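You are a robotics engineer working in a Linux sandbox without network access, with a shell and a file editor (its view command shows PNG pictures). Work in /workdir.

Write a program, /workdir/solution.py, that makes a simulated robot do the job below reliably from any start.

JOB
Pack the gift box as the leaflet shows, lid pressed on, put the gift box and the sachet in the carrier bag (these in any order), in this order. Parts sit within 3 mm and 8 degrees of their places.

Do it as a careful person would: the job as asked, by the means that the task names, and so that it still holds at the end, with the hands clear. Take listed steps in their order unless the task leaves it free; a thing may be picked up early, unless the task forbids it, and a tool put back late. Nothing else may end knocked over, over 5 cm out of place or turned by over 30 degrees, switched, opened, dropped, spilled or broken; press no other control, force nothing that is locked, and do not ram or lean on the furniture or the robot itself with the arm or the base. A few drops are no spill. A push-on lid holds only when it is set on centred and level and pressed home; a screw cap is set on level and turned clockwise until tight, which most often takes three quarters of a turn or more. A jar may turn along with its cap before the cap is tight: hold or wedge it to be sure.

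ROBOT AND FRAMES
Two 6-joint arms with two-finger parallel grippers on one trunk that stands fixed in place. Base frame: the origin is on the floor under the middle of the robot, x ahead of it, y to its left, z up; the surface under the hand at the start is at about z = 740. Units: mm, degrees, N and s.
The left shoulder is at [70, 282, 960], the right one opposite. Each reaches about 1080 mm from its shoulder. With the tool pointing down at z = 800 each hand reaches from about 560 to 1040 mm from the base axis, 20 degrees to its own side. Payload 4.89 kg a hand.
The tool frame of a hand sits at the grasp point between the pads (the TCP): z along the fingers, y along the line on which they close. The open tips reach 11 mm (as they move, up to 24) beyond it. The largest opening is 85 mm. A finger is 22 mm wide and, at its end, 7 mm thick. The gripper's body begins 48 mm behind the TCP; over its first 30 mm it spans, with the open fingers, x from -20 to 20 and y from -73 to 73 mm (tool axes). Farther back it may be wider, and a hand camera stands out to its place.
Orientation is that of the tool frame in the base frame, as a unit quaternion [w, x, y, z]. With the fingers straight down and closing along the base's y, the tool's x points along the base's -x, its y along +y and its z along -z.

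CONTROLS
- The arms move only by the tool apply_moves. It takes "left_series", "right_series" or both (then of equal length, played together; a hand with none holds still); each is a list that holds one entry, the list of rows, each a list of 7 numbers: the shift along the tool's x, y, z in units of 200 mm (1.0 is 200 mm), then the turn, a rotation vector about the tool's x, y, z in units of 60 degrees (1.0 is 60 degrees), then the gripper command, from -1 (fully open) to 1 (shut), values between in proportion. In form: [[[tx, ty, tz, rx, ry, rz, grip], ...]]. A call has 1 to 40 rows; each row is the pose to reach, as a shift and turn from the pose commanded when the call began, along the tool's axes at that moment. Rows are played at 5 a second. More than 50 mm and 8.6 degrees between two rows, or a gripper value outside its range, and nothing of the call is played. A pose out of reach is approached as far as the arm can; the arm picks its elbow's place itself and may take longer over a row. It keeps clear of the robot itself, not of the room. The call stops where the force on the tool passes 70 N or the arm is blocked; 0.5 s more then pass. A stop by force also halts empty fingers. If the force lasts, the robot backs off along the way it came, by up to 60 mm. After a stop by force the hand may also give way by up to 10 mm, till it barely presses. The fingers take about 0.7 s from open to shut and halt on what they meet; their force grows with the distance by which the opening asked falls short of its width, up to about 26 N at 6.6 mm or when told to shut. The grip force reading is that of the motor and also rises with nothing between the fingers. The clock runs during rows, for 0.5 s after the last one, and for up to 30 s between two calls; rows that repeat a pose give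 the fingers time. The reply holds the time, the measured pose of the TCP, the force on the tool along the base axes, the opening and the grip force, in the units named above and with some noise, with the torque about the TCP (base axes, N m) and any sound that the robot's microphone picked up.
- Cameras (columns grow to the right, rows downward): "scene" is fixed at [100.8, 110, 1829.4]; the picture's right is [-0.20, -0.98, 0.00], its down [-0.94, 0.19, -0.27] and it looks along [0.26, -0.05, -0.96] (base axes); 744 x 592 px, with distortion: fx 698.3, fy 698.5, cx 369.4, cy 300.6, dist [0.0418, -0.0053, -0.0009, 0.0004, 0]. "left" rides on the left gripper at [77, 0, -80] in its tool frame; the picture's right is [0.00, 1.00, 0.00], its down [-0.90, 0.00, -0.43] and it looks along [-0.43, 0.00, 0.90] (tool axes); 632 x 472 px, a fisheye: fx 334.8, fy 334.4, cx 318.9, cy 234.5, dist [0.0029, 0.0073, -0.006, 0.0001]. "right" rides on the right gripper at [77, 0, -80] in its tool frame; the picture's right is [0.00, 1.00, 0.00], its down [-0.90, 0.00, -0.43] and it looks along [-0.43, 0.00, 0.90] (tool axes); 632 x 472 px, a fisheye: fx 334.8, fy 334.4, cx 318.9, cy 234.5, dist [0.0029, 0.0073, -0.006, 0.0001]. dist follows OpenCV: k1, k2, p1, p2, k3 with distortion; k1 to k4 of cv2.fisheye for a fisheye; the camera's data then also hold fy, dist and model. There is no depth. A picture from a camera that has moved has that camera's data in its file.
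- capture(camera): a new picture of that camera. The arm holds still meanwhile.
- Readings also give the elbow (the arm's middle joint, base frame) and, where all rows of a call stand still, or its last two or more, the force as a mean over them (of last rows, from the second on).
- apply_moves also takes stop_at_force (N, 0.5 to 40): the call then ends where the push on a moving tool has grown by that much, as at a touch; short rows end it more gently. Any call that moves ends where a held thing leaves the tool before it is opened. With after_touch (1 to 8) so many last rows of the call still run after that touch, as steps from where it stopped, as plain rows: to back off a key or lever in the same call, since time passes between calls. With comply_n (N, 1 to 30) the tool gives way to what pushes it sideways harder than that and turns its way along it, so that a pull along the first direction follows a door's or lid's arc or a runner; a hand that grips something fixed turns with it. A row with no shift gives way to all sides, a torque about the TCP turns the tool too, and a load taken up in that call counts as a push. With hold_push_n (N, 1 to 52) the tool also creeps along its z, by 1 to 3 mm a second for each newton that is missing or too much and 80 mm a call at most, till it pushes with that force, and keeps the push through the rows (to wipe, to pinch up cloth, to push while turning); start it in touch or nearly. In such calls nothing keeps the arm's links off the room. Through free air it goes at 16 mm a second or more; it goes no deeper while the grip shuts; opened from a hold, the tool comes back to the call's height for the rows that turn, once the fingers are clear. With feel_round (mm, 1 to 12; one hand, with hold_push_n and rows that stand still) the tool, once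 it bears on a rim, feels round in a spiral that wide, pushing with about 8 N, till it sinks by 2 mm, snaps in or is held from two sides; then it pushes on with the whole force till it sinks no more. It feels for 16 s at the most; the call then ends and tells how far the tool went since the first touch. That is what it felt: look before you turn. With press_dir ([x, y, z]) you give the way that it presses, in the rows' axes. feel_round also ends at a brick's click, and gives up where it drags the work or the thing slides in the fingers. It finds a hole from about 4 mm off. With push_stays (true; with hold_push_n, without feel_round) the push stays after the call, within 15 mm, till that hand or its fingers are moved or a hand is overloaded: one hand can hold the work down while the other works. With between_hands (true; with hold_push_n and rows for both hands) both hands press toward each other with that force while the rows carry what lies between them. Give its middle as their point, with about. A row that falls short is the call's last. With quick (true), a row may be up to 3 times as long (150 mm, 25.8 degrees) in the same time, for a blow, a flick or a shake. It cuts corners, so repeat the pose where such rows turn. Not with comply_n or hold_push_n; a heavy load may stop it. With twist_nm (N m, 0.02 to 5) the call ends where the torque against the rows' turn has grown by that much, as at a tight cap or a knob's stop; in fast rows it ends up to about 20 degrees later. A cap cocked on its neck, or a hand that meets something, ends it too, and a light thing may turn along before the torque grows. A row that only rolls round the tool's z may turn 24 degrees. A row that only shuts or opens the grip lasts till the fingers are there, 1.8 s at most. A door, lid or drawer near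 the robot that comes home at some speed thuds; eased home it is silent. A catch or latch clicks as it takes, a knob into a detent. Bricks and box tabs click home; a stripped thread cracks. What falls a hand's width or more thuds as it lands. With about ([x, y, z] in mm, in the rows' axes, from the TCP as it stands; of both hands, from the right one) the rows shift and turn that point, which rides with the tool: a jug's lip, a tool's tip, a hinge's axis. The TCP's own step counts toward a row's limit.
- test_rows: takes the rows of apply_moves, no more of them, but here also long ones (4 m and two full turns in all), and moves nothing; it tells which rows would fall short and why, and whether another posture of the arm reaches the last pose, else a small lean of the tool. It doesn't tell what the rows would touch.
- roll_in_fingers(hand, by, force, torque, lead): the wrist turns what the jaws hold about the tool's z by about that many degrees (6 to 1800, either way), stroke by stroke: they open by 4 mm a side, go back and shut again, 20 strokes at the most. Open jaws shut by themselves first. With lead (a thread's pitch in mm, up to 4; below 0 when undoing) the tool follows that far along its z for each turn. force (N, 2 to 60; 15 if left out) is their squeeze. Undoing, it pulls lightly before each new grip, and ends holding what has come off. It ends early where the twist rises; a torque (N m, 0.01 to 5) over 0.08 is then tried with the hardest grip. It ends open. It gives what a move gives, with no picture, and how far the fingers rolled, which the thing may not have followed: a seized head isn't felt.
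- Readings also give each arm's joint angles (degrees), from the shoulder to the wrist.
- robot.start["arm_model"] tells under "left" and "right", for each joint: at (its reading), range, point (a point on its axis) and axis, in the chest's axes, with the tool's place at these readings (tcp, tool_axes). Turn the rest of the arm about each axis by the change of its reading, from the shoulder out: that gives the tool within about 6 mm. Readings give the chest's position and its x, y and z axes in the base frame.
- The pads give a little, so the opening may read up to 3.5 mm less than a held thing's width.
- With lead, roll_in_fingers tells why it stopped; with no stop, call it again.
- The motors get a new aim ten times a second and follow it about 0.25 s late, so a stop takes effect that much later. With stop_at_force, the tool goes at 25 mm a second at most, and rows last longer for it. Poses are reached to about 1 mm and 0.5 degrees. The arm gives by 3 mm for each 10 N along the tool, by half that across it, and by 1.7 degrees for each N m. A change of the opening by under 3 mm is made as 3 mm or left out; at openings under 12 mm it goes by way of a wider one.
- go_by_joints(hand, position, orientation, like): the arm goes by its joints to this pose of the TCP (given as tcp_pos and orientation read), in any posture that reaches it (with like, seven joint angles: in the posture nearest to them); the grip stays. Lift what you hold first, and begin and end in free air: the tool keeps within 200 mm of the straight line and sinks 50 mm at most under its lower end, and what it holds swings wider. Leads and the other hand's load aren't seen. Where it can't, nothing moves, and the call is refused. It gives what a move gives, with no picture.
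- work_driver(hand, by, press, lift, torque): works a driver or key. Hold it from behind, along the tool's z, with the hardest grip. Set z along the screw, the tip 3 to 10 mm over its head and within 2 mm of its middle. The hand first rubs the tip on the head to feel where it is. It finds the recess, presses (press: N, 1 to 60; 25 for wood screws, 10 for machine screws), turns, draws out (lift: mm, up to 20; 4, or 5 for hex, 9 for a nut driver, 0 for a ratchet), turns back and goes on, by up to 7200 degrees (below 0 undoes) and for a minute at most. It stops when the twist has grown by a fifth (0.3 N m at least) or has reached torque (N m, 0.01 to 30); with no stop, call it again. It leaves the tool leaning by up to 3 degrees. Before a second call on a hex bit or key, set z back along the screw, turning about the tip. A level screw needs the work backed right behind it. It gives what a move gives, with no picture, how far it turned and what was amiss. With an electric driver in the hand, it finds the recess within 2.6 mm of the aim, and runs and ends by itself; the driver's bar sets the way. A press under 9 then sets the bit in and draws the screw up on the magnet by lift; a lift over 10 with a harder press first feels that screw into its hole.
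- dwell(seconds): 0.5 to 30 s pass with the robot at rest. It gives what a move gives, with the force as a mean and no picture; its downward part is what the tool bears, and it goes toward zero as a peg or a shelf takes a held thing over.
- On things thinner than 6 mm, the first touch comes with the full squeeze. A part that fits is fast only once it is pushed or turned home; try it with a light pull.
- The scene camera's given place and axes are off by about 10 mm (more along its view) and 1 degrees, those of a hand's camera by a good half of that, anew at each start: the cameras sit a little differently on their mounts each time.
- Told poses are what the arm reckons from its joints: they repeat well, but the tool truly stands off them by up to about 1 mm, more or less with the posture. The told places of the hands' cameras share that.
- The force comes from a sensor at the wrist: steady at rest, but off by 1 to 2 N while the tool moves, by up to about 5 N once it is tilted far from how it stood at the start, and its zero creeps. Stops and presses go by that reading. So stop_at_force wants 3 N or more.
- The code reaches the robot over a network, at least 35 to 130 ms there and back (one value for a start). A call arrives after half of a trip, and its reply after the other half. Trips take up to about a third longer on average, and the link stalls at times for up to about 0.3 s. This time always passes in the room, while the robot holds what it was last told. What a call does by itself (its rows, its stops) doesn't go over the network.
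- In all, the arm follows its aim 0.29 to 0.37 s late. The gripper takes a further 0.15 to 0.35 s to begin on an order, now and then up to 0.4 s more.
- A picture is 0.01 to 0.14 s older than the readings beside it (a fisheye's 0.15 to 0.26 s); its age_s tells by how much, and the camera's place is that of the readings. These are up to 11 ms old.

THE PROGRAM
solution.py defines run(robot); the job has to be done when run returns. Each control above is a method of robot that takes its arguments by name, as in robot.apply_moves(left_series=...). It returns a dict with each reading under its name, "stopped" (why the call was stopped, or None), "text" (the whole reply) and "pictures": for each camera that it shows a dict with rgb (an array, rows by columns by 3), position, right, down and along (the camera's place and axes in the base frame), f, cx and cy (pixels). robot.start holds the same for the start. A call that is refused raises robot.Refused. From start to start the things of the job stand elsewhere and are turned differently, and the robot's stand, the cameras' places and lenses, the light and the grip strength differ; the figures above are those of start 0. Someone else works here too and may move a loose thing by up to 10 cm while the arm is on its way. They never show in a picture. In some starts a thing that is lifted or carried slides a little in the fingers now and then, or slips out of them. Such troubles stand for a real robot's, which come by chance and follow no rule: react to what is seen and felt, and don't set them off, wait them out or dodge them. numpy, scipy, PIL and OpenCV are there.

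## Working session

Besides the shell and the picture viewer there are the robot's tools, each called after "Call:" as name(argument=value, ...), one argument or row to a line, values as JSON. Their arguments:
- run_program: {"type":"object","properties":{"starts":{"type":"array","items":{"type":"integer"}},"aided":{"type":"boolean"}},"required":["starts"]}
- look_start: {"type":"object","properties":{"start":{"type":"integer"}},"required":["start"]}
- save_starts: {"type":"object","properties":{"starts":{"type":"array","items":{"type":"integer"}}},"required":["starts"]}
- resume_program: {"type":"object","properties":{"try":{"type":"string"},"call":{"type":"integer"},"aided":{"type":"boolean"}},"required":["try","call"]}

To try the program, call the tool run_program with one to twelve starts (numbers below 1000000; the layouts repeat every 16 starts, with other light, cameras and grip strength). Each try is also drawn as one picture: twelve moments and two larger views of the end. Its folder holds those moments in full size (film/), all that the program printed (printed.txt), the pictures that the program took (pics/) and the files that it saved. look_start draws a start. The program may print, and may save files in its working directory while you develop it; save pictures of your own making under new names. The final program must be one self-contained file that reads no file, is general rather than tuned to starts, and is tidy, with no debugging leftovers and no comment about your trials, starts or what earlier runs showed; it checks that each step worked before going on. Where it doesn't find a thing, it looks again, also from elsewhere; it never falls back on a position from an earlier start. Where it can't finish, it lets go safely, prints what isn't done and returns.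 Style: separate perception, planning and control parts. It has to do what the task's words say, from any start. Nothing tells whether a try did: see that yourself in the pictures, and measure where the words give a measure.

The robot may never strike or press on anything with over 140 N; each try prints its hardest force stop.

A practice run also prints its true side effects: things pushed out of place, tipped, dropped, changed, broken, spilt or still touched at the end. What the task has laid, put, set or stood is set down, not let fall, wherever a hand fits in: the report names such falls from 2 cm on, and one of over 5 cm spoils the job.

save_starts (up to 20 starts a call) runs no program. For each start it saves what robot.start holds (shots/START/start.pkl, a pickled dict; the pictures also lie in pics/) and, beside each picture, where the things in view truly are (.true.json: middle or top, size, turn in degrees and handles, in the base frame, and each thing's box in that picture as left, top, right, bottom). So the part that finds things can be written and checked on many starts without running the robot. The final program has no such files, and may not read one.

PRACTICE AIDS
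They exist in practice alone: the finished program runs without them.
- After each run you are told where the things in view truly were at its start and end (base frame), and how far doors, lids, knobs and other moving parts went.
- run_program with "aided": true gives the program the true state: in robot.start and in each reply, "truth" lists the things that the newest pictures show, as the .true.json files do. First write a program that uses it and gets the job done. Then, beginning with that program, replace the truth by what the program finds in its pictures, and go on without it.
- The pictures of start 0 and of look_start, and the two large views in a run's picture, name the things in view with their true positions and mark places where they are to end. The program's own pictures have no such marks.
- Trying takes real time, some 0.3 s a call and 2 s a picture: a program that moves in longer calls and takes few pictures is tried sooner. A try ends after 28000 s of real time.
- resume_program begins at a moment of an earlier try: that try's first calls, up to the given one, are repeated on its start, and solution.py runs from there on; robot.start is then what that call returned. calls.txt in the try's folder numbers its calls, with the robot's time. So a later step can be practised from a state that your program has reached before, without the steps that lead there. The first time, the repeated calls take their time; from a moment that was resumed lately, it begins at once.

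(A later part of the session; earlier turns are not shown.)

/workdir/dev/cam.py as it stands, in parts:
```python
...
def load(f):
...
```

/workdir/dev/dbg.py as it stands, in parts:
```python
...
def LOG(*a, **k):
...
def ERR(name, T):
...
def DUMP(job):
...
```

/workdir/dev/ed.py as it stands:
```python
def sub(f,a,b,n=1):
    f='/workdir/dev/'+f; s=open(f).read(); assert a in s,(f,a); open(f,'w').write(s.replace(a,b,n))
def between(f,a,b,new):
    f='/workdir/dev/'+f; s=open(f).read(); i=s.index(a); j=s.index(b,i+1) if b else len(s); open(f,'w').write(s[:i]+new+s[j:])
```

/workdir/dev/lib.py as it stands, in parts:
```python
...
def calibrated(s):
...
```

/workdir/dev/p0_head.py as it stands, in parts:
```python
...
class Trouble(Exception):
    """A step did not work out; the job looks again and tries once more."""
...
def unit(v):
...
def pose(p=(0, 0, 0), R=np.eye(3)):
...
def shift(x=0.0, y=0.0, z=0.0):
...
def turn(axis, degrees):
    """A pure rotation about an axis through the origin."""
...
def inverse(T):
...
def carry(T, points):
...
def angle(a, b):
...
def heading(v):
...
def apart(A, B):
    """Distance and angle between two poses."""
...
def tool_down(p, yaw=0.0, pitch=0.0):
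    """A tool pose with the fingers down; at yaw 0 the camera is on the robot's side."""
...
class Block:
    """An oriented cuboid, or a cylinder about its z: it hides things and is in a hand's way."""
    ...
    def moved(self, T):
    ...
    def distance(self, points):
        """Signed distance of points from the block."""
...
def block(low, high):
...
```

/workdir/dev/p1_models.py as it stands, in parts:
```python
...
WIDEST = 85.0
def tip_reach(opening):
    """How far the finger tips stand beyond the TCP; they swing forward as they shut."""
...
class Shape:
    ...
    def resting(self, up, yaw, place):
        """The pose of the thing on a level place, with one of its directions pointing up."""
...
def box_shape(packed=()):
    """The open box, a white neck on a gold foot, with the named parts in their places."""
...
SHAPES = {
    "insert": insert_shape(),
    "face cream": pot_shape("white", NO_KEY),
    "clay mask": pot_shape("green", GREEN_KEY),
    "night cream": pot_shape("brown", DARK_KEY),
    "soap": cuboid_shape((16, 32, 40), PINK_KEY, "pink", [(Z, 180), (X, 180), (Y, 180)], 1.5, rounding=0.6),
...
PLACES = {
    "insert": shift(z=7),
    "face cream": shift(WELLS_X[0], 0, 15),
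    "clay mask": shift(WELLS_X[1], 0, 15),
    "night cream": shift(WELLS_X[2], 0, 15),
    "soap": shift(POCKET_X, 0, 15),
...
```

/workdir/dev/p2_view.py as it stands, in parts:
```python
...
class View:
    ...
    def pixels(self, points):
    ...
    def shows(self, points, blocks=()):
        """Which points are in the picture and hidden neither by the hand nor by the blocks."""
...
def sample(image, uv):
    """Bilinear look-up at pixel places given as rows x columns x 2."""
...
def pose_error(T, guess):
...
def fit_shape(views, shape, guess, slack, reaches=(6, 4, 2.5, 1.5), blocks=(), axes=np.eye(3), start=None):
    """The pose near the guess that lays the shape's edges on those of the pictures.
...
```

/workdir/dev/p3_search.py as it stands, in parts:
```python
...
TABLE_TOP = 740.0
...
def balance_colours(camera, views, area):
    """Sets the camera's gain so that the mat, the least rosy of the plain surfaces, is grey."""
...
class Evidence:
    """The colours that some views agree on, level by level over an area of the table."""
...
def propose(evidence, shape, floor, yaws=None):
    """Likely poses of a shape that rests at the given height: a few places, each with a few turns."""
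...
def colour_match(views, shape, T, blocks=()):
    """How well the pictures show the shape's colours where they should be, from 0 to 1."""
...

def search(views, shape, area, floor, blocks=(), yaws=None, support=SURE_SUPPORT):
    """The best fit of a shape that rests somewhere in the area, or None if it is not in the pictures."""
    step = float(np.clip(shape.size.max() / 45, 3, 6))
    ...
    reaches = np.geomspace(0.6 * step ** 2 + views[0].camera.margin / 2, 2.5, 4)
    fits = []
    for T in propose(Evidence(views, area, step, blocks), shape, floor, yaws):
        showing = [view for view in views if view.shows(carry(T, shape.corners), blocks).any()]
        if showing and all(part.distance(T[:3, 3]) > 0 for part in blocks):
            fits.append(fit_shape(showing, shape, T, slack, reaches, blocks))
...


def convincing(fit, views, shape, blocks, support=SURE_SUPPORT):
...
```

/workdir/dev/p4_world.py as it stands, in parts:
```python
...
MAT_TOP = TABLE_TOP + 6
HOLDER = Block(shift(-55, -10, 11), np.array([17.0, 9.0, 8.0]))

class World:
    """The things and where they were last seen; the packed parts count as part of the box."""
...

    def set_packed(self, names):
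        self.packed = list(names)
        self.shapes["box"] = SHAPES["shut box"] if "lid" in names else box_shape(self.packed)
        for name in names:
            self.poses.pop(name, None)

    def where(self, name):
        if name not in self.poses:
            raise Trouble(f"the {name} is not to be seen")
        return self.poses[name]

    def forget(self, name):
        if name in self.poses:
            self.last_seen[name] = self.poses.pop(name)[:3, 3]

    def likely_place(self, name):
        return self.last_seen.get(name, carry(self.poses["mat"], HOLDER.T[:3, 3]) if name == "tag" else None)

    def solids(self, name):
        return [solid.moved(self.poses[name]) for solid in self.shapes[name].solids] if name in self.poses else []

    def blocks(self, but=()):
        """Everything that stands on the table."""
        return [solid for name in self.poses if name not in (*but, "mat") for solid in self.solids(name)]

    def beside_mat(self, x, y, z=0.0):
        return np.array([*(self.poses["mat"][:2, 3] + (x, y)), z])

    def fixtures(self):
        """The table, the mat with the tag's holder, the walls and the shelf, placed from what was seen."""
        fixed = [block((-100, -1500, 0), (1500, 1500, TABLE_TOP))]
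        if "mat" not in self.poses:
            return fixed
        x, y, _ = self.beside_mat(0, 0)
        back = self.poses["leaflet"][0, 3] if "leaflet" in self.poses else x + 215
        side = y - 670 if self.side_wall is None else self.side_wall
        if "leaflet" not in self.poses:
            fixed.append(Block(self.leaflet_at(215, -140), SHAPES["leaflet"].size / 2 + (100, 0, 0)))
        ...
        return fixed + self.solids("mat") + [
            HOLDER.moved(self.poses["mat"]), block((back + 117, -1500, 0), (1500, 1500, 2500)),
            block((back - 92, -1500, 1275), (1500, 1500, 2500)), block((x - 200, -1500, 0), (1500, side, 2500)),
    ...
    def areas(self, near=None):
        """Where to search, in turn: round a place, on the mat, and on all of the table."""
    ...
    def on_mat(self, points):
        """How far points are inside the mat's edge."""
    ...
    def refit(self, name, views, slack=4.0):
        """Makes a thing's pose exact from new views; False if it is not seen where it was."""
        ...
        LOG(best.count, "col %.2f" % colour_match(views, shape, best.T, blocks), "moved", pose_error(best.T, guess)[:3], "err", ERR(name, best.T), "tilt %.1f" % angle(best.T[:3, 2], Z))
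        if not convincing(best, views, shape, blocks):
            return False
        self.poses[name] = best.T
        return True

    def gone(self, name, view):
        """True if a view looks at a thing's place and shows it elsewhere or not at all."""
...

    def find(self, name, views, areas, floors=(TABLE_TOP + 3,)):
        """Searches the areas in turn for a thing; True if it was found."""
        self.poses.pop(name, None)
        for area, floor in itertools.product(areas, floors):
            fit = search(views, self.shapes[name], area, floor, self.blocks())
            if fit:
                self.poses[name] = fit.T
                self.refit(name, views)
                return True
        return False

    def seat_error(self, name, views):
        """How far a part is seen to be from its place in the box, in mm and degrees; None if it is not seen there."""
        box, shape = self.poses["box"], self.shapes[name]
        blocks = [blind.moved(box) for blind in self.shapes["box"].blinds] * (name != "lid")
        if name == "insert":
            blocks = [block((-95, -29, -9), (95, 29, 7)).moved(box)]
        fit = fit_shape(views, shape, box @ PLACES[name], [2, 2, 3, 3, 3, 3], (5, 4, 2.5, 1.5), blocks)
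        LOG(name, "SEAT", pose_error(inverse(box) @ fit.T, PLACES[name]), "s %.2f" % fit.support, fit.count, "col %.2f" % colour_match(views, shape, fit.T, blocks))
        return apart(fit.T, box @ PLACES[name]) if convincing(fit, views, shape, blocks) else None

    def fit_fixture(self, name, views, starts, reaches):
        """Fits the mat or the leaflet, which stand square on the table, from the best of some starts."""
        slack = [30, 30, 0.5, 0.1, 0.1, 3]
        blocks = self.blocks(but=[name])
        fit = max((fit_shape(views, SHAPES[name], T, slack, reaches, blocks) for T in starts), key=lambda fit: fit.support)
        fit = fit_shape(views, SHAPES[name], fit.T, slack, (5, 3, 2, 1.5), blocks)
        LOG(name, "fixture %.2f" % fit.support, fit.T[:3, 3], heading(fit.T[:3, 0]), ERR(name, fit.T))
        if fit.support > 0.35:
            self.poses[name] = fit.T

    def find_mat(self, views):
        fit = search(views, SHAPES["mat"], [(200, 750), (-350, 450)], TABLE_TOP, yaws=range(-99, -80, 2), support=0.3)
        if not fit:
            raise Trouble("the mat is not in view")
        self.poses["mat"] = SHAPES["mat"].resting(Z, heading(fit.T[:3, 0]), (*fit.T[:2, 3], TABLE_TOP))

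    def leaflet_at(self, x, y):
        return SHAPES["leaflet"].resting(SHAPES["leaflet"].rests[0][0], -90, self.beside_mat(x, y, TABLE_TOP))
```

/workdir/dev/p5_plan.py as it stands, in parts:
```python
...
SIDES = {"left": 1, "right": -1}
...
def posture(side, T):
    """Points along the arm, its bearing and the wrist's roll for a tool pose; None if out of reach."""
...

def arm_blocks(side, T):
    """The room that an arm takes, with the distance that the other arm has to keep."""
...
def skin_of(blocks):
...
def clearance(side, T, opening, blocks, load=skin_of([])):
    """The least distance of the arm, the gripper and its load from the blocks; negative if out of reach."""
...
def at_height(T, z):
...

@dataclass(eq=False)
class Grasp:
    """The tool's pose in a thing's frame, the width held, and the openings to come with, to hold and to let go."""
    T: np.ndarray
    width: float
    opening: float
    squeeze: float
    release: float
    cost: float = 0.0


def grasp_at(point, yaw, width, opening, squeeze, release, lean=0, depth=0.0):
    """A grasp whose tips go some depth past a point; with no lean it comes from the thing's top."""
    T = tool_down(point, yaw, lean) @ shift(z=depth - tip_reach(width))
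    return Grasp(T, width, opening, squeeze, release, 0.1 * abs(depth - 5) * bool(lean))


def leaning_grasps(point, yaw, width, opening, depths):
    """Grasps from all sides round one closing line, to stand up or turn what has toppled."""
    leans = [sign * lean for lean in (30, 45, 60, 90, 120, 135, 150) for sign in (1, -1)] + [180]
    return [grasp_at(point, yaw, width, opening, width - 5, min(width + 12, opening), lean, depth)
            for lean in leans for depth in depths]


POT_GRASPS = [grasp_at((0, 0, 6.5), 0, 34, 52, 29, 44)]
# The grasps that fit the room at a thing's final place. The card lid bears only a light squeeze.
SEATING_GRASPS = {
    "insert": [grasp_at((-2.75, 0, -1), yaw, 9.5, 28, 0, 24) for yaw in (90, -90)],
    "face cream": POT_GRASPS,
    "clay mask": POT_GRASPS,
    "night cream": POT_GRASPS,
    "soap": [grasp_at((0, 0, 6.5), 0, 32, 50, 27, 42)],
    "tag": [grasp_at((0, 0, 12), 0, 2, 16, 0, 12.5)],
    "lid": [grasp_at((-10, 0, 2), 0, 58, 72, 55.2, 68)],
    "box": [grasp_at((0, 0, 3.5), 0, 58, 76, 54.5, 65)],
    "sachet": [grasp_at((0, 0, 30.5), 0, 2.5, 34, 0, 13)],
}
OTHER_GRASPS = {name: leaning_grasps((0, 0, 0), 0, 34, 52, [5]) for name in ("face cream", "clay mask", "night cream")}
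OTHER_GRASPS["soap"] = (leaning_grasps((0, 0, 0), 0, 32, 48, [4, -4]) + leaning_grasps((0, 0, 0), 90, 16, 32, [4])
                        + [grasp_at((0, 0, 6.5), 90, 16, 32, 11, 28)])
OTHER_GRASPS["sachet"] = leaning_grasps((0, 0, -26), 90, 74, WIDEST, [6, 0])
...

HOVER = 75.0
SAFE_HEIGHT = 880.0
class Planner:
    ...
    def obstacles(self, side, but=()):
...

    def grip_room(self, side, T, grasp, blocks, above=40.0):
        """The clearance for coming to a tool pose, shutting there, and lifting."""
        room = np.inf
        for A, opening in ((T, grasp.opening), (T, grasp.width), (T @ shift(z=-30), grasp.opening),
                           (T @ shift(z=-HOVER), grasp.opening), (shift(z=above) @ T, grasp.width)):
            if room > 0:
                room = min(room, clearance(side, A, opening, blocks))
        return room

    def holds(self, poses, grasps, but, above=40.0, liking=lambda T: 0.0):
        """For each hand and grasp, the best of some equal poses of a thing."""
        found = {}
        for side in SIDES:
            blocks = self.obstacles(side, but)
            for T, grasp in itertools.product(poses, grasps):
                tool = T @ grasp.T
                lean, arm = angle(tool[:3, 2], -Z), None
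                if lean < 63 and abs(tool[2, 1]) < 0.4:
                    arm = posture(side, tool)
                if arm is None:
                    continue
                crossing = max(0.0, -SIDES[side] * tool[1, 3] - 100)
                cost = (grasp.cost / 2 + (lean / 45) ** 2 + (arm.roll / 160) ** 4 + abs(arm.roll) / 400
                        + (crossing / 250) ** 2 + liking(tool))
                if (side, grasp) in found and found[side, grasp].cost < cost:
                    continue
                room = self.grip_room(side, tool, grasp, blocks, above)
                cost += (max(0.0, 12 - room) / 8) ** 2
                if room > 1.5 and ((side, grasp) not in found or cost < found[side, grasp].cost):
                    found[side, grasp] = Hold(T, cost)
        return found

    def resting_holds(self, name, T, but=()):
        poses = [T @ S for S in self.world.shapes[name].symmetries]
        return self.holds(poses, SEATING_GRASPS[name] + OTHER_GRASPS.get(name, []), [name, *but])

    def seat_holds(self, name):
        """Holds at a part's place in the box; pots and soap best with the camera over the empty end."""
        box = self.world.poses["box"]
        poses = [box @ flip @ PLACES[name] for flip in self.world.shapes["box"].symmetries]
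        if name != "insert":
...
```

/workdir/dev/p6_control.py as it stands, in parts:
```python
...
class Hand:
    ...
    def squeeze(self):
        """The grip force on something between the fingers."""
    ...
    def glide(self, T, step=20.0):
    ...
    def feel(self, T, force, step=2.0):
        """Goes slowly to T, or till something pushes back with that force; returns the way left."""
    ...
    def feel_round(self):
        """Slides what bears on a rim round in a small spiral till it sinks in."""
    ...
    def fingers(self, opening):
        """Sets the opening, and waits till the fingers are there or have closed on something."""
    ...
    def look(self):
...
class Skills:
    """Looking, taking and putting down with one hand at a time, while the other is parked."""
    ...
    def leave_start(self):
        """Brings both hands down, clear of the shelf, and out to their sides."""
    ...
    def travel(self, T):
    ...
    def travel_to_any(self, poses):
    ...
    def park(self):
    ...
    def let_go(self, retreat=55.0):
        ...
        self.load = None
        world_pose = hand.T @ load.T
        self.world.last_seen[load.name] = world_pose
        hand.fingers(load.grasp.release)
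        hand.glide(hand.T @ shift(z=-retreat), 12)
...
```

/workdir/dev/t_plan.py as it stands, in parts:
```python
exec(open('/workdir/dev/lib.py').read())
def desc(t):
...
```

```bash
cd /workdir && cat > dev/p7_job.py <<'EOF'


# ======================================================================================
# The job
# ======================================================================================

LOOSE_THINGS = ["box", "insert", "lid", "sachet", "clay mask", "night cream", "soap", "face cream", "tag"]
# How far a part sinks from the first rim that it could meet, and how far short of its place it may be felt to stop.
SINKING = collections.defaultdict(lambda: (24.0, 8.0), insert=(14.0, 2.5), lid=(34.0, 4.5))
TAG_OFFSETS = [(0, 0), (0, 0), (1.2, 0), (-1.2, 0), (0, 1.6), (0, -1.6), (0, 3.2), (0, -3.2), (2.4, 0), (-2.4, 0),
               (0, 4.8), (0, -4.8)]
BAG_FLOOR, BAG_END, ABOVE_BAG = -62.0, 116.5, 190.0
IN_BAG = {"box": shift(-19, 0, BAG_FLOOR + 25.5), "sachet": shift(96, 0, BAG_FLOOR + 47.5) @ turn(Z, 90)}
MOST_TROUBLES = 8


class Job:
    """The steps of the job in their order; each is checked, and tried again after trouble."""

    def __init__(self, robot):
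        self.world = World()
        self.skills = Skills(robot, self.world)
        self.planner = self.skills.planner
        self.calibrated, self.bagged = set(), {}
        self.surveyed = self.pressed = False
        self.bag_inside = None
        self.failures = collections.Counter()

    def steps_left(self):
        steps = {} if self.surveyed else {"find the things": self.survey}
        steps |= {f"pack the {name}": functools.partial(self.pack, name) for name in PLACES if name not in self.world.packed}
        steps |= {} if self.pressed else {"press the lid on": self.press_lid}
        return steps | {f"put the {name} into the bag": functools.partial(self.bag, name)
                        for name in IN_BAG if name not in self.bagged}

    def run(self):
        troubles, unsure = collections.Counter(), False
        self.skills.leave_start()
        while self.steps_left():
            title, step = next(iter(self.steps_left().items()))
            if troubles[title] >= MOST_TROUBLES:
                break
            try:
                LOG("=====", title, troubles[title], "recover" * unsure)
                self.recover(troubles[title]) if unsure else step()
                unsure = False
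            except Trouble as trouble:
                print(f"Trying to {title}: {trouble}.")
                LOG("TROUBLE", trouble, DUMP(self))
                troubles[title] += 1
                unsure = True
        self.withdraw()
        print("Not done: " + ", ".join(self.steps_left()) if self.steps_left() else "The job is done.")

    def withdraw(self):
        """Puts down what is still held and takes the hands clear."""
        skills = self.skills
        with contextlib.suppress(Trouble):
            skills.back_off()
            if skills.load:
                self.put_aside()
        with contextlib.suppress(Trouble):
            if skills.load:
                skills.hand.feel(at_height(skills.hand.T, TABLE_TOP), 3.5, 5)
                skills.let_go()
        with contextlib.suppress(Trouble):
            skills.park()

    # ---- Finding the things

    def survey(self):
        world, skills = self.world, self.skills
        if "left" not in self.calibrated:
            skills.use("left")
            views = []
            for y in (330, 190, 50, -90):
                skills.travel(tool_down((360, y, 1000), -90, 15))
                views.append(skills.look())
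            balance_colours(skills.hand.camera, views, [(250, 600), (-100, 350)])
            world.find_mat(views)
            for name in ("box", "insert"):
                if not world.find(name, views, world.areas()):
                    raise Trouble(f"the {name} is not in view")
            self.calibrate("left", views)
            world.refit_mat(views)
            self.find_leaflet()
            self.look_over_table(0)
        self.calibrate("right")
        self.find_bag()
        self.surveyed = True

    def calibrate(self, side, views=()):
        """Learns where a hand's camera truly sits, from five sides of the box and the insert."""
        world, skills, sign = self.world, self.skills, SIDES[side]
        if side in self.calibrated:
            return
        skills.use(side)
        names = ["insert", "box"]
        middle = np.mean([world.where(name)[:3, 3] for name in names], axis=0)
        sights = [(-50, 0, 80, 10, 240), (0, 60, 0, 15, 210), (0, -60, 0, -20, 260), (30, 0, -85, -10, 190),
                  (-70, 0, -85, 15, 290)]
        around = skills.look_from([(middle + (x, y, 0), yaw * sign, pitch, far) for x, y, yaw, pitch, far in sights])
        camera = skills.hand.camera
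        if len(around) < 4:
            raise Trouble("there is no room to look at the box from all sides")
        balance_colours(camera, around, [(c - 150, c + 150) for c in world.beside_mat(0, 0)[:2]])
        level = [SHAPES[name].resting(Z, heading(world.poses[name][:3, 0]), (*world.poses[name][:2, 3], MAT_TOP))
                 for name in names]
        poses = calibrate(camera, [*views, *around], [(SHAPES[name], T) for name, T in zip(names, level)])
        LOG("calibrated", side, pose_error(camera.correction, np.eye(4)), np.zeros(1), camera.gain, poses and [ERR(n, T) for n, T in zip(names, poses)])
        if not poses:
            raise Trouble("the pictures of the box and the insert do not agree")
        world.poses.update(zip(names, poses))
        camera.margin = 2.0
        self.calibrated.add(side)

    def find_leaflet(self):
        """The leaflet is in the hands' way and tells where the wall is; unseen, it is taken to be near."""
        world, skills = self.world, self.skills
        views = []
        for y in (-100, 60):
            with contextlib.suppress(NoWay):
                skills.travel(pose(world.beside_mat(30, y, 1000)) @ turn(Y, -35) @ tool_down((0, 0, 0), -90, 10))
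                views.append(skills.look())
        if views:
            starts = [world.leaflet_at(x, y) for x in range(190, 320, 40) for y in range(-320, 90, 40)]
            world.fit_fixture("leaflet", views, starts)

    def find_bag(self):
        """Measures the bag; returns how it looks inside."""
        world, skills = self.world, self.skills
        skills.use("right")
        guess = world.poses.get("bag", world.last_seen.get("bag", pose(world.beside_mat(15, -430))))
        target = np.array([*guess[:2, 3], TABLE_TOP + 80])
        views = skills.look_from([(target, 90, 25, 330), (target + (0, 60, 0), 90, 30, 300), (target + (0, 40, 0), -90, -5, 330)])
        if not ("bag" in world.poses and world.refit("bag", views)) and not world.find("bag", views, world.areas(target)[1:2]):
            raise Trouble("the bag is not in view")
        if world.poses["bag"][1, 0] < 0:
            world.poses["bag"] = world.poses["bag"] @ turn(Z, 180)
        if world.side_wall is None:
            world.side_wall = world.poses["bag"][1, 3] - 262
        return inside_of_bag(views[-1], world.poses["bag"])

    def missing(self):
        held = [self.skills.load.name] if self.skills.load else []
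        return [name for name in LOOSE_THINGS if name not in (*self.world.poses, *self.world.packed, *self.bagged, *held)]

    def look_close(self, swing):
        """Views from three sides of the places where missing things were last."""
        places = [self.world.likely_place(name) for name in self.missing()]
        sights = [(np.array([*place[:2], MAT_TOP]), yaw + swing, pitch, 230) for place in places if place is not None
                  for yaw, pitch in ((-80, 10), (0, -10), (80, 10))]
        return self.skills.look_from(sights[:6])

    def look_over_table(self, swing):
        """Checks each thing's place and searches for those that are gone, with both hands if need be."""
        world, skills = self.world, self.skills
        sights = [(world.beside_mat(x, y, MAT_TOP), yaw + swing, pitch, 310) for x, y, yaw, pitch in
                  [(0, -130, -90, 15), (0, 40, -90, 10), (20, 230, -90, 10), (40, 220, 0, -5), (0, -60, 0, 0), (40, 150, 80, 5)]]
        views = []
        for side in sorted(self.calibrated, key=lambda side: side != skills.hand.side):
            skills.use(side)
            views += skills.look_from(sights)
            if self.surveyed:
                views += self.look_close(swing)
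            self.review(views)
            if not self.missing():
                break

    def review(self, views):
        """Brings what is known into line with new views."""
        world = self.world
        part = next((name for name in PLACES if name not in world.packed), None)
        if part in self.missing() and "box" in world.poses and world.seated(part, views):
            return
        for name in LOOSE_THINGS:
            if name in world.poses and world.in_view(name, views) and not world.refit(name, views):
                world.forget(name)
        for name in self.missing():
            world.find(name, views, world.areas(world.likely_place(name)))
        for name in self.missing():
            world.find_again(name, views)

    def recover(self, count):
        """After trouble: frees the hand and finds out anew where things are."""
        world, skills = self.world, self.skills
        skills.back_off()
        swing = 25 * ((count - 1) % 3) * (-1) ** count
        if skills.load and self.missing():
            views = self.look_close(swing)
            if all([world.find(name, views, world.areas(world.likely_place(name))[:2]) for name in self.missing()]):
                return
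        if skills.load:
            self.put_aside()
        if self.pressed:
            self.check_fall_into_bag()
        if "left" in self.calibrated and self.steps_left():
            self.look_over_table(swing)

    def check_fall_into_bag(self):
        """A thing that slipped over the bag is in it if the bag now looks different inside."""
        world = self.world
        for name in self.missing():
            if name in world.last_seen and world.over_bag(world.last_seen[name][:3, 3]):
                if differs(self.find_bag(), self.bag_inside):
                    self.bagged[name] = inverse(world.poses["bag"]) @ world.last_seen[name]

    # ---- Carrying

    def held(self):
        skills = self.skills
        return {(skills.hand.side, skills.load.grasp): Hold(skills.hand.T @ skills.load.T, 0.0)}

    def bring(self, name, goal):
        """Takes a thing and, if need be, sets it down on the way; returns the carry that ends at the goal."""
        world, skills = self.world, self.skills
        for _ in range(6):
            ends = goal()
            start = self.held() if skills.load else self.planner.resting_holds(name, world.where(name), toward=ends)
            transfer = self.choose(name, start, ends)
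            if not transfer:
                self.make_room(name)
                continue
            self.take(name, transfer)
            if transfer.final:
                return transfer
            skills.set_down(transfer.end)
        raise Trouble(f"there is no way to bring the {name} to its place")

    def take(self, name, transfer):
        if not self.skills.load:
            self.failures[name, transfer.side, transfer.grasp] += 1
            self.skills.pick(name, transfer)
            self.failures[name, transfer.side, transfer.grasp] -= 1

    def choose(self, name, start, goal):
        """The best first carry from some holds to others, straight there if it can be."""
        return (self.in_reach(name, links(start, goal, final=True))
                or self.in_reach(name, self.planner.relays(name, start, self.reachable(goal))))

    def reachable(self, holds):
        return {key: hold for key, hold in holds.items() if not hold.out_of_reach}

    def in_reach(self, name, transfers):
        """The best of some carries that the robot itself finds in reach, or None."""
        skills = self.skills

        def dislike(transfer):
            return (transfer.cost + 0.3 * (transfer.side != skills.hand.side)
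                    + 0.7 * self.failures[name, transfer.side, transfer.grasp])

        LOG(name, "transfers", len(transfers), [(t.side, round(float(t.cost), 1), t.final) for t in sorted(transfers, key=dislike)[:4]])
        for transfer in sorted(transfers, key=dislike)[:40]:
            for hold in transfer.holds[bool(skills.load):]:
                if not any(hold.out_of_reach for hold in transfer.holds):
                    skills.use(transfer.side)
                    hold.out_of_reach = not skills.reaches(hold.T @ transfer.grasp.T)
            if not any(hold.out_of_reach for hold in transfer.holds):
                return transfer
        return None

    def make_room(self, name):
        """Moves the thing that crowds the named one most, or else the box, to a free place."""
        world, planner = self.world, self.planner
        if self.skills.load:
            return self.put_aside()
        for other in planner.crowding(name):
            start = planner.resting_holds(other, world.poses[other])
            stages = planner.stages(other, shun=world.solids(other))
            transfer = self.in_reach(other, [transfer for stage in stages for transfer in links(start, stage)])
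            if transfer:
                self.take(other, transfer)
                return self.skills.set_down(transfer.end)
        raise Trouble(f"there is no room to take the {name}")

    def put_aside(self):
        name = self.skills.load.name
        transfer = self.in_reach(name, [transfer for stage in self.planner.stages(name) for transfer in links(self.held(), stage)])
        if not transfer:
            raise Trouble(f"there is no free place for the {name}")
        self.skills.set_down(transfer.end)

    # ---- Packing

    def pack(self, name):
        world, skills = self.world, self.skills
        transfer = self.bring(name, lambda: self.planner.seat_holds(name))
        skills.readings["snapped"] = False
        self.lower_into_box(name, inverse(world.poses["box"]) @ transfer.end)
        skills.let_go(30 if name == "lid" else 55)
        skills.hand.fingers(70)
        if not world.seated(name, [skills.look()]):
            raise Trouble(f"the {name} is not seen in its place")

    def lower_into_box(self, name, place):
        """Aims the load by sight and lowers it by feel; where it meets a rim, feels for the way in."""
        world, skills, hand = self.world, self.skills, self.skills.hand
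        sinking, tolerance = SINKING[name]

        def aim(x, y, z):
            return world.poses["box"] @ shift(x, y, z) @ place @ inverse(skills.load.T)

        def off_place():
            return (hand.T @ skills.load.T - world.poses["box"] @ place)[:3, 3]

        toward_robot = -np.sign(world.poses["box"][0, 1])
        looks = [(75 * toward_robot, 36), (40 * toward_robot, 14)] if name == "lid" else [(0, 55), (0, 6)]
        for x, y in TAG_OFFSETS if name == "tag" else [(0, 0)] * 3:
            views = []
            for aside, above in [] if x or y else looks:
                (hand.glide if views else skills.travel)(aim(0, aside, sinking + above))
                views.append(skills.look())
                skills.measure_load(views[-1])
                skills.measure("box", views)
            for _ in range(2):
                hand.glide(aim(x, y, sinking + (8 if name == "lid" else 3)), 15)
            hand.feel(aim(x, y, -4), 4.5)
            LOG(name, "PECK", x, y, "short %.1f" % off_place()[2])
            if off_place()[2] > tolerance and name != "tag":
                hand.feel_round()
                LOG(name, "PECK felt round", off_place())
            skills.check_load()
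            if off_place()[2] < tolerance:
                world.poses["box"] = shift(*off_place()[:2] * (name != "tag")) @ world.poses["box"]
                return
            hand.glide(shift(z=sinking + 6 - off_place()[2]) @ hand.T, 10)
        raise Trouble(f"the {name} does not go into its place")

    def press_lid(self):
        world, skills = self.world, self.skills
        box = world.where("box")
        if apart(skills.hand.T, box)[0] > 150:
            skills.use("left" if box[1, 3] > 0 else "right")
            skills.measure("box", skills.look_from([(box[:3, 3], yaw, 10, 220) for yaw in (-60, 30)]) + [skills.look()])
        height = skills.press_down(carry(world.poses["box"], 25.5 * Z), (8, 12, 17, 23))
        LOG("snapped", skills.readings["snapped"], "height %.1f" % height)
        if height > 3 or not skills.readings["snapped"] and height > 1:
            world.unpack_lid(height)
            raise Trouble("the lid does not go home")
        self.pressed = True

    # ---- Bagging

    def bag(self, name):
        world, skills = self.world, self.skills
        if not skills.load:
            self.bag_inside = self.find_bag()
        transfer = self.bring(name, lambda: self.planner.bag_holds(name, IN_BAG[name], ABOVE_BAG))
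        place = inverse(world.poses["bag"]) @ transfer.end
        self.lower_into_bag(name, place)
        self.bagged[name] = inverse(world.poses["bag"]) @ skills.hand.T @ skills.load.T
        skills.let_go(32)
        skills.leave_bag()

    def lower_into_bag(self, name, place):
        """Checks that the bag is still there and lowers the load by feel; the sachet goes where the box leaves room."""
        world, skills, hand = self.world, self.skills, self.skills.hand

        def aim(x, z):
            return shift(z=z) @ world.poses["bag"] @ shift(x - place[0, 3]) @ place @ inverse(skills.load.T)

        skills.travel_to_any([shift(-90, 215 - 15 * k) @ aim(0, 110 + 30 * k) for k in range(4)] + [shift(-110) @ aim(0, 265)])
        view = skills.look()
        skills.measure_load(view)
        if world.gone("bag", view):
            skills.lose("bag")
        spots = [(place[0, 3], 6.0)]
        if name == "sachet":
            box = float(np.clip(self.bagged["box"][0, 3], -21, 21))
            ends = sorted(((box + sign * (95 + BAG_END)) / 2 for sign in (1, -1)), key=abs)
            spots = [(np.clip(ends[0], -97, 97), 12.0), (np.clip(ends[1], -97, 97), 12.0), (np.clip(ends[0], -80, 80), 62.0)]
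        for x, tolerance in spots:
            skills.travel(aim(x, ABOVE_BAG))
            skills.measure_load(skills.look())
            hand.glide(aim(x, ABOVE_BAG))
            short = hand.feel(aim(x, -6), 3.5, 4) - 6
            LOG(name, "BAG short %.1f" % short)
            skills.check_load()
            if short < tolerance:
                return
            hand.glide(aim(x, ABOVE_BAG), 10)
        raise Trouble(f"the {name} met something on its way into the bag")


def run(robot):
    Job(robot).run()
EOF
python3 - <<'EOF'
exec(open('/workdir/dev/ed.py').read())
sub('p6_control.py', """        world_pose = hand.T @ load.T
        self.world.last_seen[load.name] = world_pose
""", """        self.world.last_seen[load.name] = hand.T @ load.T
""")
sub('p7_job.py', """                or self.in_reach(name, self.planner.relays(name, start, self.reachable(goal))))

    def reachable(self, holds):
        return {key: hold for key, hold in holds.items() if not hold.out_of_reach}
""", """                or self.in_reach(name, self.planner.relays(name, start, goal)))
""")
# ---- planner
f='p5_plan.py'
between(f, "@dataclass(eq=False)\nclass Grasp:", "HOVER = 75.0", '''@dataclass(eq=False)
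class Grasp:
    """The tool's pose in a thing's frame, the width held, and the openings to come with, to hold and to let go.

    The hold needs some force, the thing may give by some mm in it, and the tips may be aimed some mm into the table.
    """
    T: np.ndarray
    width: float
    opening: float
    squeeze: float
    release: float
    cost: float = 0.0
    force: float = 8.0
    give: float = 6.0
    scrape: float = 0.0


def grasp_at(point, yaw, width, opening, squeeze, release, lean=0, depth=0.0, frame=np.eye(4), **more):
    """A grasp whose tips go some depth past a point; with no lean it comes from the top of the frame."""
    T = frame @ tool_down(point, yaw, lean) @ shift(z=depth - tip_reach(width))
    return Grasp(T, width, opening, squeeze, release, **{"cost": 0.1 * abs(depth - 5) * bool(lean)} | more)


def leaning_grasps(point, yaw, width, opening, depths, **more):
    """Grasps from all sides round one closing line, to stand up or turn what has toppled."""
    leans = [sign * lean for lean in (30, 45, 60, 90, 120, 135, 150) for sign in (1, -1)] + [180]
    return [grasp_at(point, yaw, width, opening, width - 5, min(width + 12, opening), lean, depth, **more)
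            for lean in leans for depth in depths]


def endwise_grasp(yaw):
    """A grasp of a lying pot or soap by its two ends, for where its sides are crowded."""
    return grasp_at((0, 0, 0), 0, 40, 56, 35, 52, depth=4, frame=turn(Z, yaw) @ turn(X, 90) @ turn(Y, 90), cost=2.0)


def edge_grasp(yaw, lean, height):
    """A light grasp of the lying tag by its side edges; one corner of each pad reaches round, at some height."""
    t = np.radians(lean)
    point = (0, np.sign(lean * yaw) * (11 * abs(np.cos(t)) - 3), height - 11 * abs(np.sin(t)) * np.sign(round(np.cos(t), 3)))
    return grasp_at(point, yaw, 34, 46, 31, 42, lean, force=3.5, scrape=4.5, cost=1.0)


POTS = ("face cream", "clay mask", "night cream")
# The grasps that fit the room at a thing's final place. The card lid bears only a light squeeze.
SEATING_GRASPS = {name: [grasp_at((0, 0, 6.5), 0, 34, 52, 29, 44)] for name in POTS} | {
    "insert": [grasp_at((-2.75, 0, -1), yaw, 9.5, 28, 0, 24) for yaw in (90, -90)],
    "soap": [grasp_at((0, 0, 6.5), 0, 32, 50, 27, 42)],
    "tag": [grasp_at((0, 0, 12), 0, 2, 16, 0, 12.5)] + [edge_grasp(90, lean, 16) for lean in (35, 45, -35, -45)],
    "lid": [grasp_at((-10, 0, 2), 0, 58, 72, 55.2, 68, force=5.5)],
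    "box": [grasp_at((0, 0, -6), 0, 58, 76, 54.5, 68, force=7.0)],
    "shut box": [grasp_at((0, 0, 3.5), 0, 58, 76, 54.5, 65, force=7.0)],
    "sachet": [grasp_at((0, 0, 30.5), 0, 2.5, 34, 0, 13)],
}
OTHER_GRASPS = {name: leaning_grasps((0, 0, 0), 0, 34, 52, [5]) + [endwise_grasp(0)] for name in POTS} | {
    "soap": (leaning_grasps((0, 0, 0), 0, 32, 48, [4, -4]) + leaning_grasps((0, 0, 0), 90, 16, 32, [4])
             + [grasp_at((0, 0, 6.5), 90, 16, 32, 11, 28), endwise_grasp(0), endwise_grasp(90)]),
    "tag": [edge_grasp(90, sign * lean, 0) for lean in (60, 90, 120) for sign in (1, -1)],
    "sachet": leaning_grasps((0, 0, -26), 90, 71, WIDEST, [6, 0], force=4.0, give=14.0),
}


@dataclass
class Hold:
    """A pose of a thing at which one hand has room for one grasp."""
    T: np.ndarray
    cost: float
    out_of_reach: bool = False


@dataclass
class Transfer:
    """One carry of a thing from hold to hold; it is final if it ends at the thing's goal."""
    side: str
    grasp: Grasp
    holds: tuple
    cost: float
    final: bool

    @property
    def start(self):
        return self.holds[0].T

    @property
    def end(self):
        return self.holds[1].T


def links(start, end, extra=0.0, final=False):
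    """The carries between two sets of holds."""
    pairs = {key: (start[key], end[key]) for key in start if key in end}
    return [Transfer(*key, (a, b), a.cost + b.cost + extra, final)
            for key, (a, b) in pairs.items() if not (a.out_of_reach or b.out_of_reach)]


def cheapest(transfers):
    return min((transfer.cost for transfer in transfers), default=np.inf)


''')
between(f, "    def grip_room(self", None, '''    def grip_room(self, side, T, grasp, blocks, above=40.0):
        """The clearance for coming to a tool pose, shutting there, and lifting."""
        room, T = np.inf, shift(z=grasp.scrape) @ T
        for A, opening in ((T, grasp.opening), (T, grasp.width), (T @ shift(z=-30), grasp.opening),
                           (T @ shift(z=-HOVER), grasp.opening), (shift(z=above) @ T, grasp.width)):
            if room > 0:
                room = min(room, clearance(side, A, opening, blocks))
        return room

    def holds(self, poses, grasps, but, above=40.0, dislike=lambda side, grasp, tool: 0.0):
        """For each hand and grasp, the best of some equal poses of a thing."""
        found = {}
        for side in SIDES:
            blocks = self.obstacles(side, but)
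            for T, grasp in itertools.product(poses, grasps):
                tool = T @ grasp.T
                lean = angle(tool[:3, 2], -Z)
                arm = posture(side, tool) if lean < 63 and abs(tool[2, 1]) < 0.4 else None
                if arm is None:
                    continue
                crossing = max(0.0, -SIDES[side] * tool[1, 3] - 100)
                cost = (grasp.cost / 2 + (lean / 45) ** 2 + (arm.roll / 160) ** 4 + abs(arm.roll) / 400
                        + (crossing / 250) ** 2 + dislike(side, grasp, tool))
                best = found[side, grasp].cost if (side, grasp) in found else np.inf
                if cost < best:
                    room = self.grip_room(side, tool, grasp, blocks, above)
                    cost += (max(0.0, 12 - room) / 8) ** 2
                    if room > 1.5 and cost < best:
                        found[side, grasp] = Hold(T, cost)
        return found

    def grasps(self, name):
        shut = name == "box" and "lid" in self.world.packed
        return SEATING_GRASPS["shut box" if shut else name] + OTHER_GRASPS.get(name, [])

    def resting_holds(self, name, T, but=(), toward=()):
        """Holds of a thing where it rests; best those that need little turning on the way to some other holds."""
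        def turning(side, grasp, tool):
            return apart(tool, toward[side, grasp].T @ grasp.T)[1] / 240 if (side, grasp) in toward else 0.0

        return self.holds([T @ S for S in self.world.shapes[name].symmetries], self.grasps(name), [name, *but], dislike=turning)

    def seat_holds(self, name):
        """Holds at a part's place in the box; best with the camera high up and over the empty end."""
        box = self.world.where("box")
        poses = [box @ flip @ PLACES[name] for flip in self.world.shapes["box"].symmetries]
        if name != "insert":
            poses.append(poses[0] @ turn(Z, 180))
        camera_side = box[:3, 0] * (name in OTHER_GRASPS) + 3 * Z

        def dislike(side, grasp, tool):
            over_parts = tool[:3, 2] @ box[:3, 0] > 0.3
            return np.inf if over_parts else -0.5 * tool[:3, 0] @ camera_side

        return self.holds(poses, SEATING_GRASPS[name], [name, "box"], 90, dislike)

    def bag_holds(self, name, place, above):
        """Holds at a place in the bag; with the box, the camera has room only over the bag's longer end."""
        bag = self.world.where("bag")

        def dislike(side, grasp, tool):
            return np.inf if tool[:3, 0] @ bag[:3, 0] < -0.5 else 0.0

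        poses = [bag @ place @ flip for flip in self.world.shapes[name].symmetries]
        return self.holds(poses, self.grasps(name)[:1], [name, "bag"], above, dislike)

    def free_spots(self, name, blocks):
        """A few places on the mat with the most room round them."""
        reach = np.linalg.norm(self.world.shapes[name].size[:2]) / 2
        grid = np.array([self.world.beside_mat(x, y, MAT_TOP) for x in range(-120, 121, 15) for y in range(-240, 241, 15)])
        grid = grid[self.world.on_mat(grid) > min(reach + 15, 70)]
        room = np.min([part.distance(grid + 12 * Z) for part in blocks], axis=0) - min(reach, 45)
        merit = np.where(room > 8, np.minimum(room, 70) - 0.1 * np.linalg.norm(grid[:, :2] - (450, 0), axis=1), -np.inf)
        spots = []
        while len(spots) < 3 and np.isfinite(merit.max()):
            spots.append(grid[merit.argmax()])
            merit[np.linalg.norm(grid - spots[-1], axis=1) < 70] = -np.inf
        return spots

    def stages(self, name, shun=()):
        """Holds at free spots, with the thing upright or, if it has other grasps, lying."""
        shape, blocks = self.world.shapes[name], self.world.blocks(but=[name]) + list(shun)
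        rests = shape.rests[:2 if name in OTHER_GRASPS else 1]
        poses = [shape.resting(up, yaw, spot) for spot in self.free_spots(name, blocks) for up, period in rests
                 for yaw in range(0, (360 if up[2] < 0.9 else period) or 1, 45)]
        skin = skin_of(shape.solids)
        return [self.resting_holds(name, T) for T in poses
                if min(part.distance(carry(T, skin)).min() for part in blocks) > 10
                and self.world.on_mat(carry(T, shape.corners)).min() > 0]

    def relays(self, name, start, goal):
        """The first carries of the ways from some holds to others that set the thing down on the mat in between."""
        stages = self.stages(name) if start and goal else []
        if name == "tag":
            stages = [{key: hold for key, hold in stage.items() if hold.T[2, 2] < 0.5} for stage in stages]
        to_go = [cheapest(links(stage, goal)) for stage in stages]
        for _ in range(2):
            to_go = [min(to_go[k], *(cheapest(links(stage, other, 4 + cost)) for other, cost in zip(stages, to_go)))
                     for k, stage in enumerate(stages)]
        return [transfer for stage, cost in zip(stages, to_go) if np.isfinite(cost) for transfer in links(start, stage, cost)]

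    def crowding(self, name):
        """What to move so that a thing can be taken and put in its place, the most promising first."""
        world = self.world
        others = [other for other in world.poses if other in SEATING_GRASPS and other != name]
        if self.resting_holds(name, world.poses[name]) and "lid" not in world.packed and not self.seat_holds(name):
            name = "box"
        skin = skin_of(world.solids(name))
        gaps = {other: min(part.distance(skin).min() for part in world.solids(other)) for other in others}
        return sorted((other for other in others if gaps[other] < 120), key=lambda other: (other == name, gaps[other]))
''')
sub(f, """        if lean < 63""" if False else "def arm_blocks", "def arm_blocks")
# ---- world
f='p4_world.py'
between(f, "    def set_packed(self", "    def beside_mat(", '''    def set_packed(self, names):
        self.packed = names
        self.shapes["box"] = SHAPES["shut box"] if "lid" in names else box_shape(names)

    def unpack_lid(self, height):
        """Takes the lid to be a loose thing again, which lies some mm too high on the box."""
        self.poses["box"] = self.poses["box"] @ inverse(SHUT_BOX)
        self.poses["lid"] = self.poses["box"] @ shift(z=height) @ PLACES["lid"]
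        self.set_packed(self.packed[:-1])

    def where(self, name):
        if name not in self.poses:
            raise Trouble(f"the {name} is not to be seen")
        return self.poses[name]

    def forget(self, name):
        if name in self.poses:
            self.last_seen[name] = self.poses.pop(name)

    def likely_place(self, name):
        if name in self.last_seen:
            return self.last_seen[name][:3, 3]
        return carry(self.poses["mat"], HOLDER.T[:3, 3]) if name == "tag" else None

    def solids(self, name):
        return [solid.moved(self.poses[name]) for solid in self.shapes[name].solids] if name in self.poses else []

    def blocks(self, but=()):
        """Everything that stands on the table or on the mat."""
        holder = [HOLDER.moved(self.poses["mat"])] if "mat" in self.poses else []
        return holder + [solid for name in self.poses if name not in (*but, "mat") for solid in self.solids(name)]

    def over_bag(self, point):
        bag = self.poses.get("bag")
        return bag is not None and (np.abs(carry(inverse(bag), point)) < SHAPES["bag"].size / 2 + 30)[:2].all()

''')
sub(f, '''"""The table, the mat with the tag's holder, the walls''', '''"""The table, the mat, the walls''')
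sub(f, """            HOLDER.moved(self.poses["mat"]), block((back + 117""", """            block((back + 117""")
sub(f, "HOLDER = Block(", "SHUT_BOX = shift(z=16.5)\nHOLDER = Block(")
sub(f, """        if not convincing(best, views, shape, blocks):
            return False
        self.poses[name] = best.T
        return True
""", """        if not convincing(best, views, shape, blocks, 0.4):
            return False
        self.poses[name] = best.T
        return True

    def in_view(self, name, views):
        corners = carry(self.poses[name], self.shapes[name].corners)
        return any(view.shows(corners, self.blocks(but=[name])).mean() > 0.4 for view in views)
""")
between(f, "    def find(self, name", "    def leaflet_at(", '''    def find(self, name, views, areas, floors=(TABLE_TOP + 3,)):
        """Searches the areas in turn for a thing; True if it was found."""
        self.poses.pop(name, None)
        for area in areas:
            fit = search(views, self.shapes[name], area, floors, self.blocks())
            if fit:
                self.poses[name] = fit.T
                self.refit(name, views)
                if name == "tag":
                    self.poses[name] = print_upward(views, self.poses[name])
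                return True
        return False

    def find_again(self, name, views):
        """Seeks a lost thing under what now covers its old place, or lying on top of other things."""
        if name in self.last_seen:
            self.poses[name] = self.last_seen[name]
            if not self.refit(name, views):
                self.find(name, views, self.areas(self.likely_place(name))[:2], MAT_TOP + np.arange(4, 60, 12))

    def seated(self, name, views):
        """Whether a part is seen in its place in the box; if so, it counts as packed."""
        shape, box_shape_now = self.shapes[name], self.shapes["box"]
        for flip in box_shape_now.symmetries:
            box = self.poses["box"] @ flip
            if name != "lid":
                covered = [solid.moved(box @ PLACES[name]) for solid in shape.solids]
                box = fit_shape(views, box_shape_now, box, [2, 2, 0.3, 0.1, 0.1, 1], blocks=covered + self.blocks(["box"])).T
            blocks = [blind.moved(box) for blind in box_shape_now.blinds or [block((-95, -29, -9), (95, 29, 7))]] * (name != "lid")
            fit = fit_shape(views, shape, box @ PLACES[name], [2, 2, 3, 3, 3, 3], (5, 4, 2.5, 1.5), blocks)
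            off = carry(fit.T, shape.corners) - carry(box @ PLACES[name], shape.corners)
            LOG(name, "SEAT", pose_error(inverse(box) @ fit.T, PLACES[name]), "rise %.1f s %.2f" % (off[:, 2].max(), fit.support), fit.count, "col %.2f" % colour_match(views, shape, fit.T, blocks))
            in_place = np.linalg.norm(off.mean(axis=0)[:2]) < 4.5 and off[:, 2].max() < (9 if name == "lid" else 4)
            if in_place and (fit.support > 0.8 or convincing(fit, views, shape, blocks, 0.35)):
                self.poses["box"] = shift(*off.mean(axis=0)[:2]) @ box @ SHUT_BOX if name == "lid" else box
                self.set_packed(self.packed + [name])
                return True
        return False

    def fit_fixture(self, name, views, starts):
        """Fits the mat or the leaflet, which stand square on the table, from the best of some starts."""
        slack = [30, 30, 0.5, 0.1, 0.1, 3]
        blocks = self.blocks(but=[name])
        fit = max((fit_shape(views, SHAPES[name], T, slack, (25, 14, 7, 3), blocks) for T in starts), key=lambda fit: fit.support)
        fit = fit_shape(views, SHAPES[name], fit.T, slack, (5, 3, 2, 1.5), blocks)
        LOG(name, "fixture %.2f" % fit.support, fit.T[:3, 3], heading(fit.T[:3, 0]), ERR(name, fit.T))
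        if fit.support > 0.35:
            self.poses[name] = fit.T

    def find_mat(self, views):
        fit = search(views, SHAPES["mat"], [(200, 750), (-350, 450)], [TABLE_TOP], yaws=range(-99, -80, 2), support=0.3)
        if not fit:
            raise Trouble("the mat is not in view")
        self.poses["mat"] = SHAPES["mat"].resting(Z, heading(fit.T[:3, 0]), (*fit.T[:2, 3], TABLE_TOP))

    def refit_mat(self, views):
        """Makes the mat's pose exact; its colour alone may have misled, so the places round it are tried too."""
        self.fit_fixture("mat", views, [shift(x, y) @ self.poses["mat"] for x in range(-140, 141, 35) for y in range(-70, 71, 35)])

''')
# ---- search
f='p3_search.py'
sub(f, "def search(views, shape, area, floor, blocks", "def search(views, shape, area, floors, blocks")
sub(f, '''"""The best fit of a shape that rests somewhere in the area, or None if it is not in the pictures."""''', '''"""The best fit of a shape that rests in the area at one of some heights, or None if it is not in the pictures."""''')
sub(f, """    fits = []
    for T in propose(Evidence(views, area, step, blocks), shape, floor, yaws):
""", """    fits, evidence = [], Evidence(views, area, step, blocks)
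    for T in (T for floor in floors for T in propose(evidence, shape, floor, yaws)):
""")
sub(f, "part.distance(T[:3, 3]) > 0 for part", "part.distance(T[:3, 3]) > -7 for part")
s=open('/workdir/dev/'+f).read()
s+='''

def print_upward(views, T):
    """The pose of the tag, turned so that the half which bears the print is its upper one."""
    face = np.stack(np.meshgrid(np.arange(-14, 14.1, 1.0), 0.0, np.arange(-17, 17.1, 1.0), indexing="ij"), -1)[:, 0]
    points, lead = carry(T, face), 0.0
    for view in views:
        if abs(unit(view.T[:3, 3] - T[:3, 3]) @ T[:3, 1]) > 0.4 and view.shows(points).all():
            blue = np.log(sample(view.raw, view.pixels(points))[..., 2] + 5)
            ink = np.abs(blue - cv2.GaussianBlur(blue, (0, 0), 2.5))
            lead += (ink * np.sign(face[..., 2])).mean()
    LOG("print lead %.3f" % lead, "upright %.2f" % T[2, 2])
    return T @ turn(Y, 180) if lead < 0 and abs(T[2, 2]) < 0.9 else T


def inside_of_bag(view, T):
    """The colours that a view from above shows in the bag."""
    level = np.stack(np.meshgrid(np.arange(-108, 109, 4.0), np.arange(-52, 53, 4.0), -25.0), -1)[:, :, 0]
    return np.log(cv2.GaussianBlur(sample(view.raw, view.pixels(carry(T, level))), (0, 0), 1.0) + 10)


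def differs(colours, before):
    change = np.abs(colours - before - np.median(colours - before, axis=(0, 1))).max(axis=-1)
    LOG("bag change %.3f" % (change > 0.25).mean())
    return (change > 0.25).mean() > 0.03
'''
open('/workdir/dev/'+f,'w').write(s)
EOF
sh dev/build.sh; cat dev/t_plan.py; python3 -c "import solution"; rm -f log.txt
```

```text
2186 solution.py
exec(open('/workdir/dev/lib.py').read())
def desc(t):
    a,b=t.start@t.grasp.T,t.end@t.grasp.T
    return '%s%s(c%.1f%s)'%(t.side[0].upper(),'' if t.final else '>%d,%d,T%d'%(*t.end[:2,3],angle(t.end[:3,2],Z)),t.cost,'' if max(angle(a[:3,2],-Z),angle(b[:3,2],-Z))<25 else ' lean %d/%d'%(angle(a[:3,2],-Z),angle(b[:3,2],-Z)))
for s in eval(sys.argv[1]):
    w=true_world(s); pl=Planner(w); t0=time.time(); o=[]
    for n in list(PLACES)+['box','sachet']:
        seq=[]
        for k in range(4):
            if n in PLACES: goal=pl.seat_holds(n)
            else:
                B=w.poses['bag']; B=B@turn(Z,180) if B[1,0]<0 else B
                P=B@shift(-17,0,-59+25.5) if n=='box' else B@shift(98,0,-59+47.5)@turn(Z,90)
                goal=pl.holds([P,P@turn(Z,180)],SEATING_GRASPS[n],[n,'bag','box'],170)
            T=pl.transfers(n,pl.resting_holds(n,w.poses[n]),goal)
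            if not T: seq.append('NONE(goal %d)'%len(goal)); break
            seq.append(desc(T[0])); w.poses[n]=T[0].end
            if T[0].final: break
        if n=='insert': w.poses['box']=w.poses[n]@inverse(PLACES[n])
        if n in PLACES: w.set_packed(w.packed+[n])
        if n=='lid': w.poses['box']=w.poses['box']@shift(z=16.5)
        o.append(n[:3]+' '+' '.join(seq))
    print(s%16,'%.0fs'%(time.time()-t0),'|'.join(o),flush=True)
```

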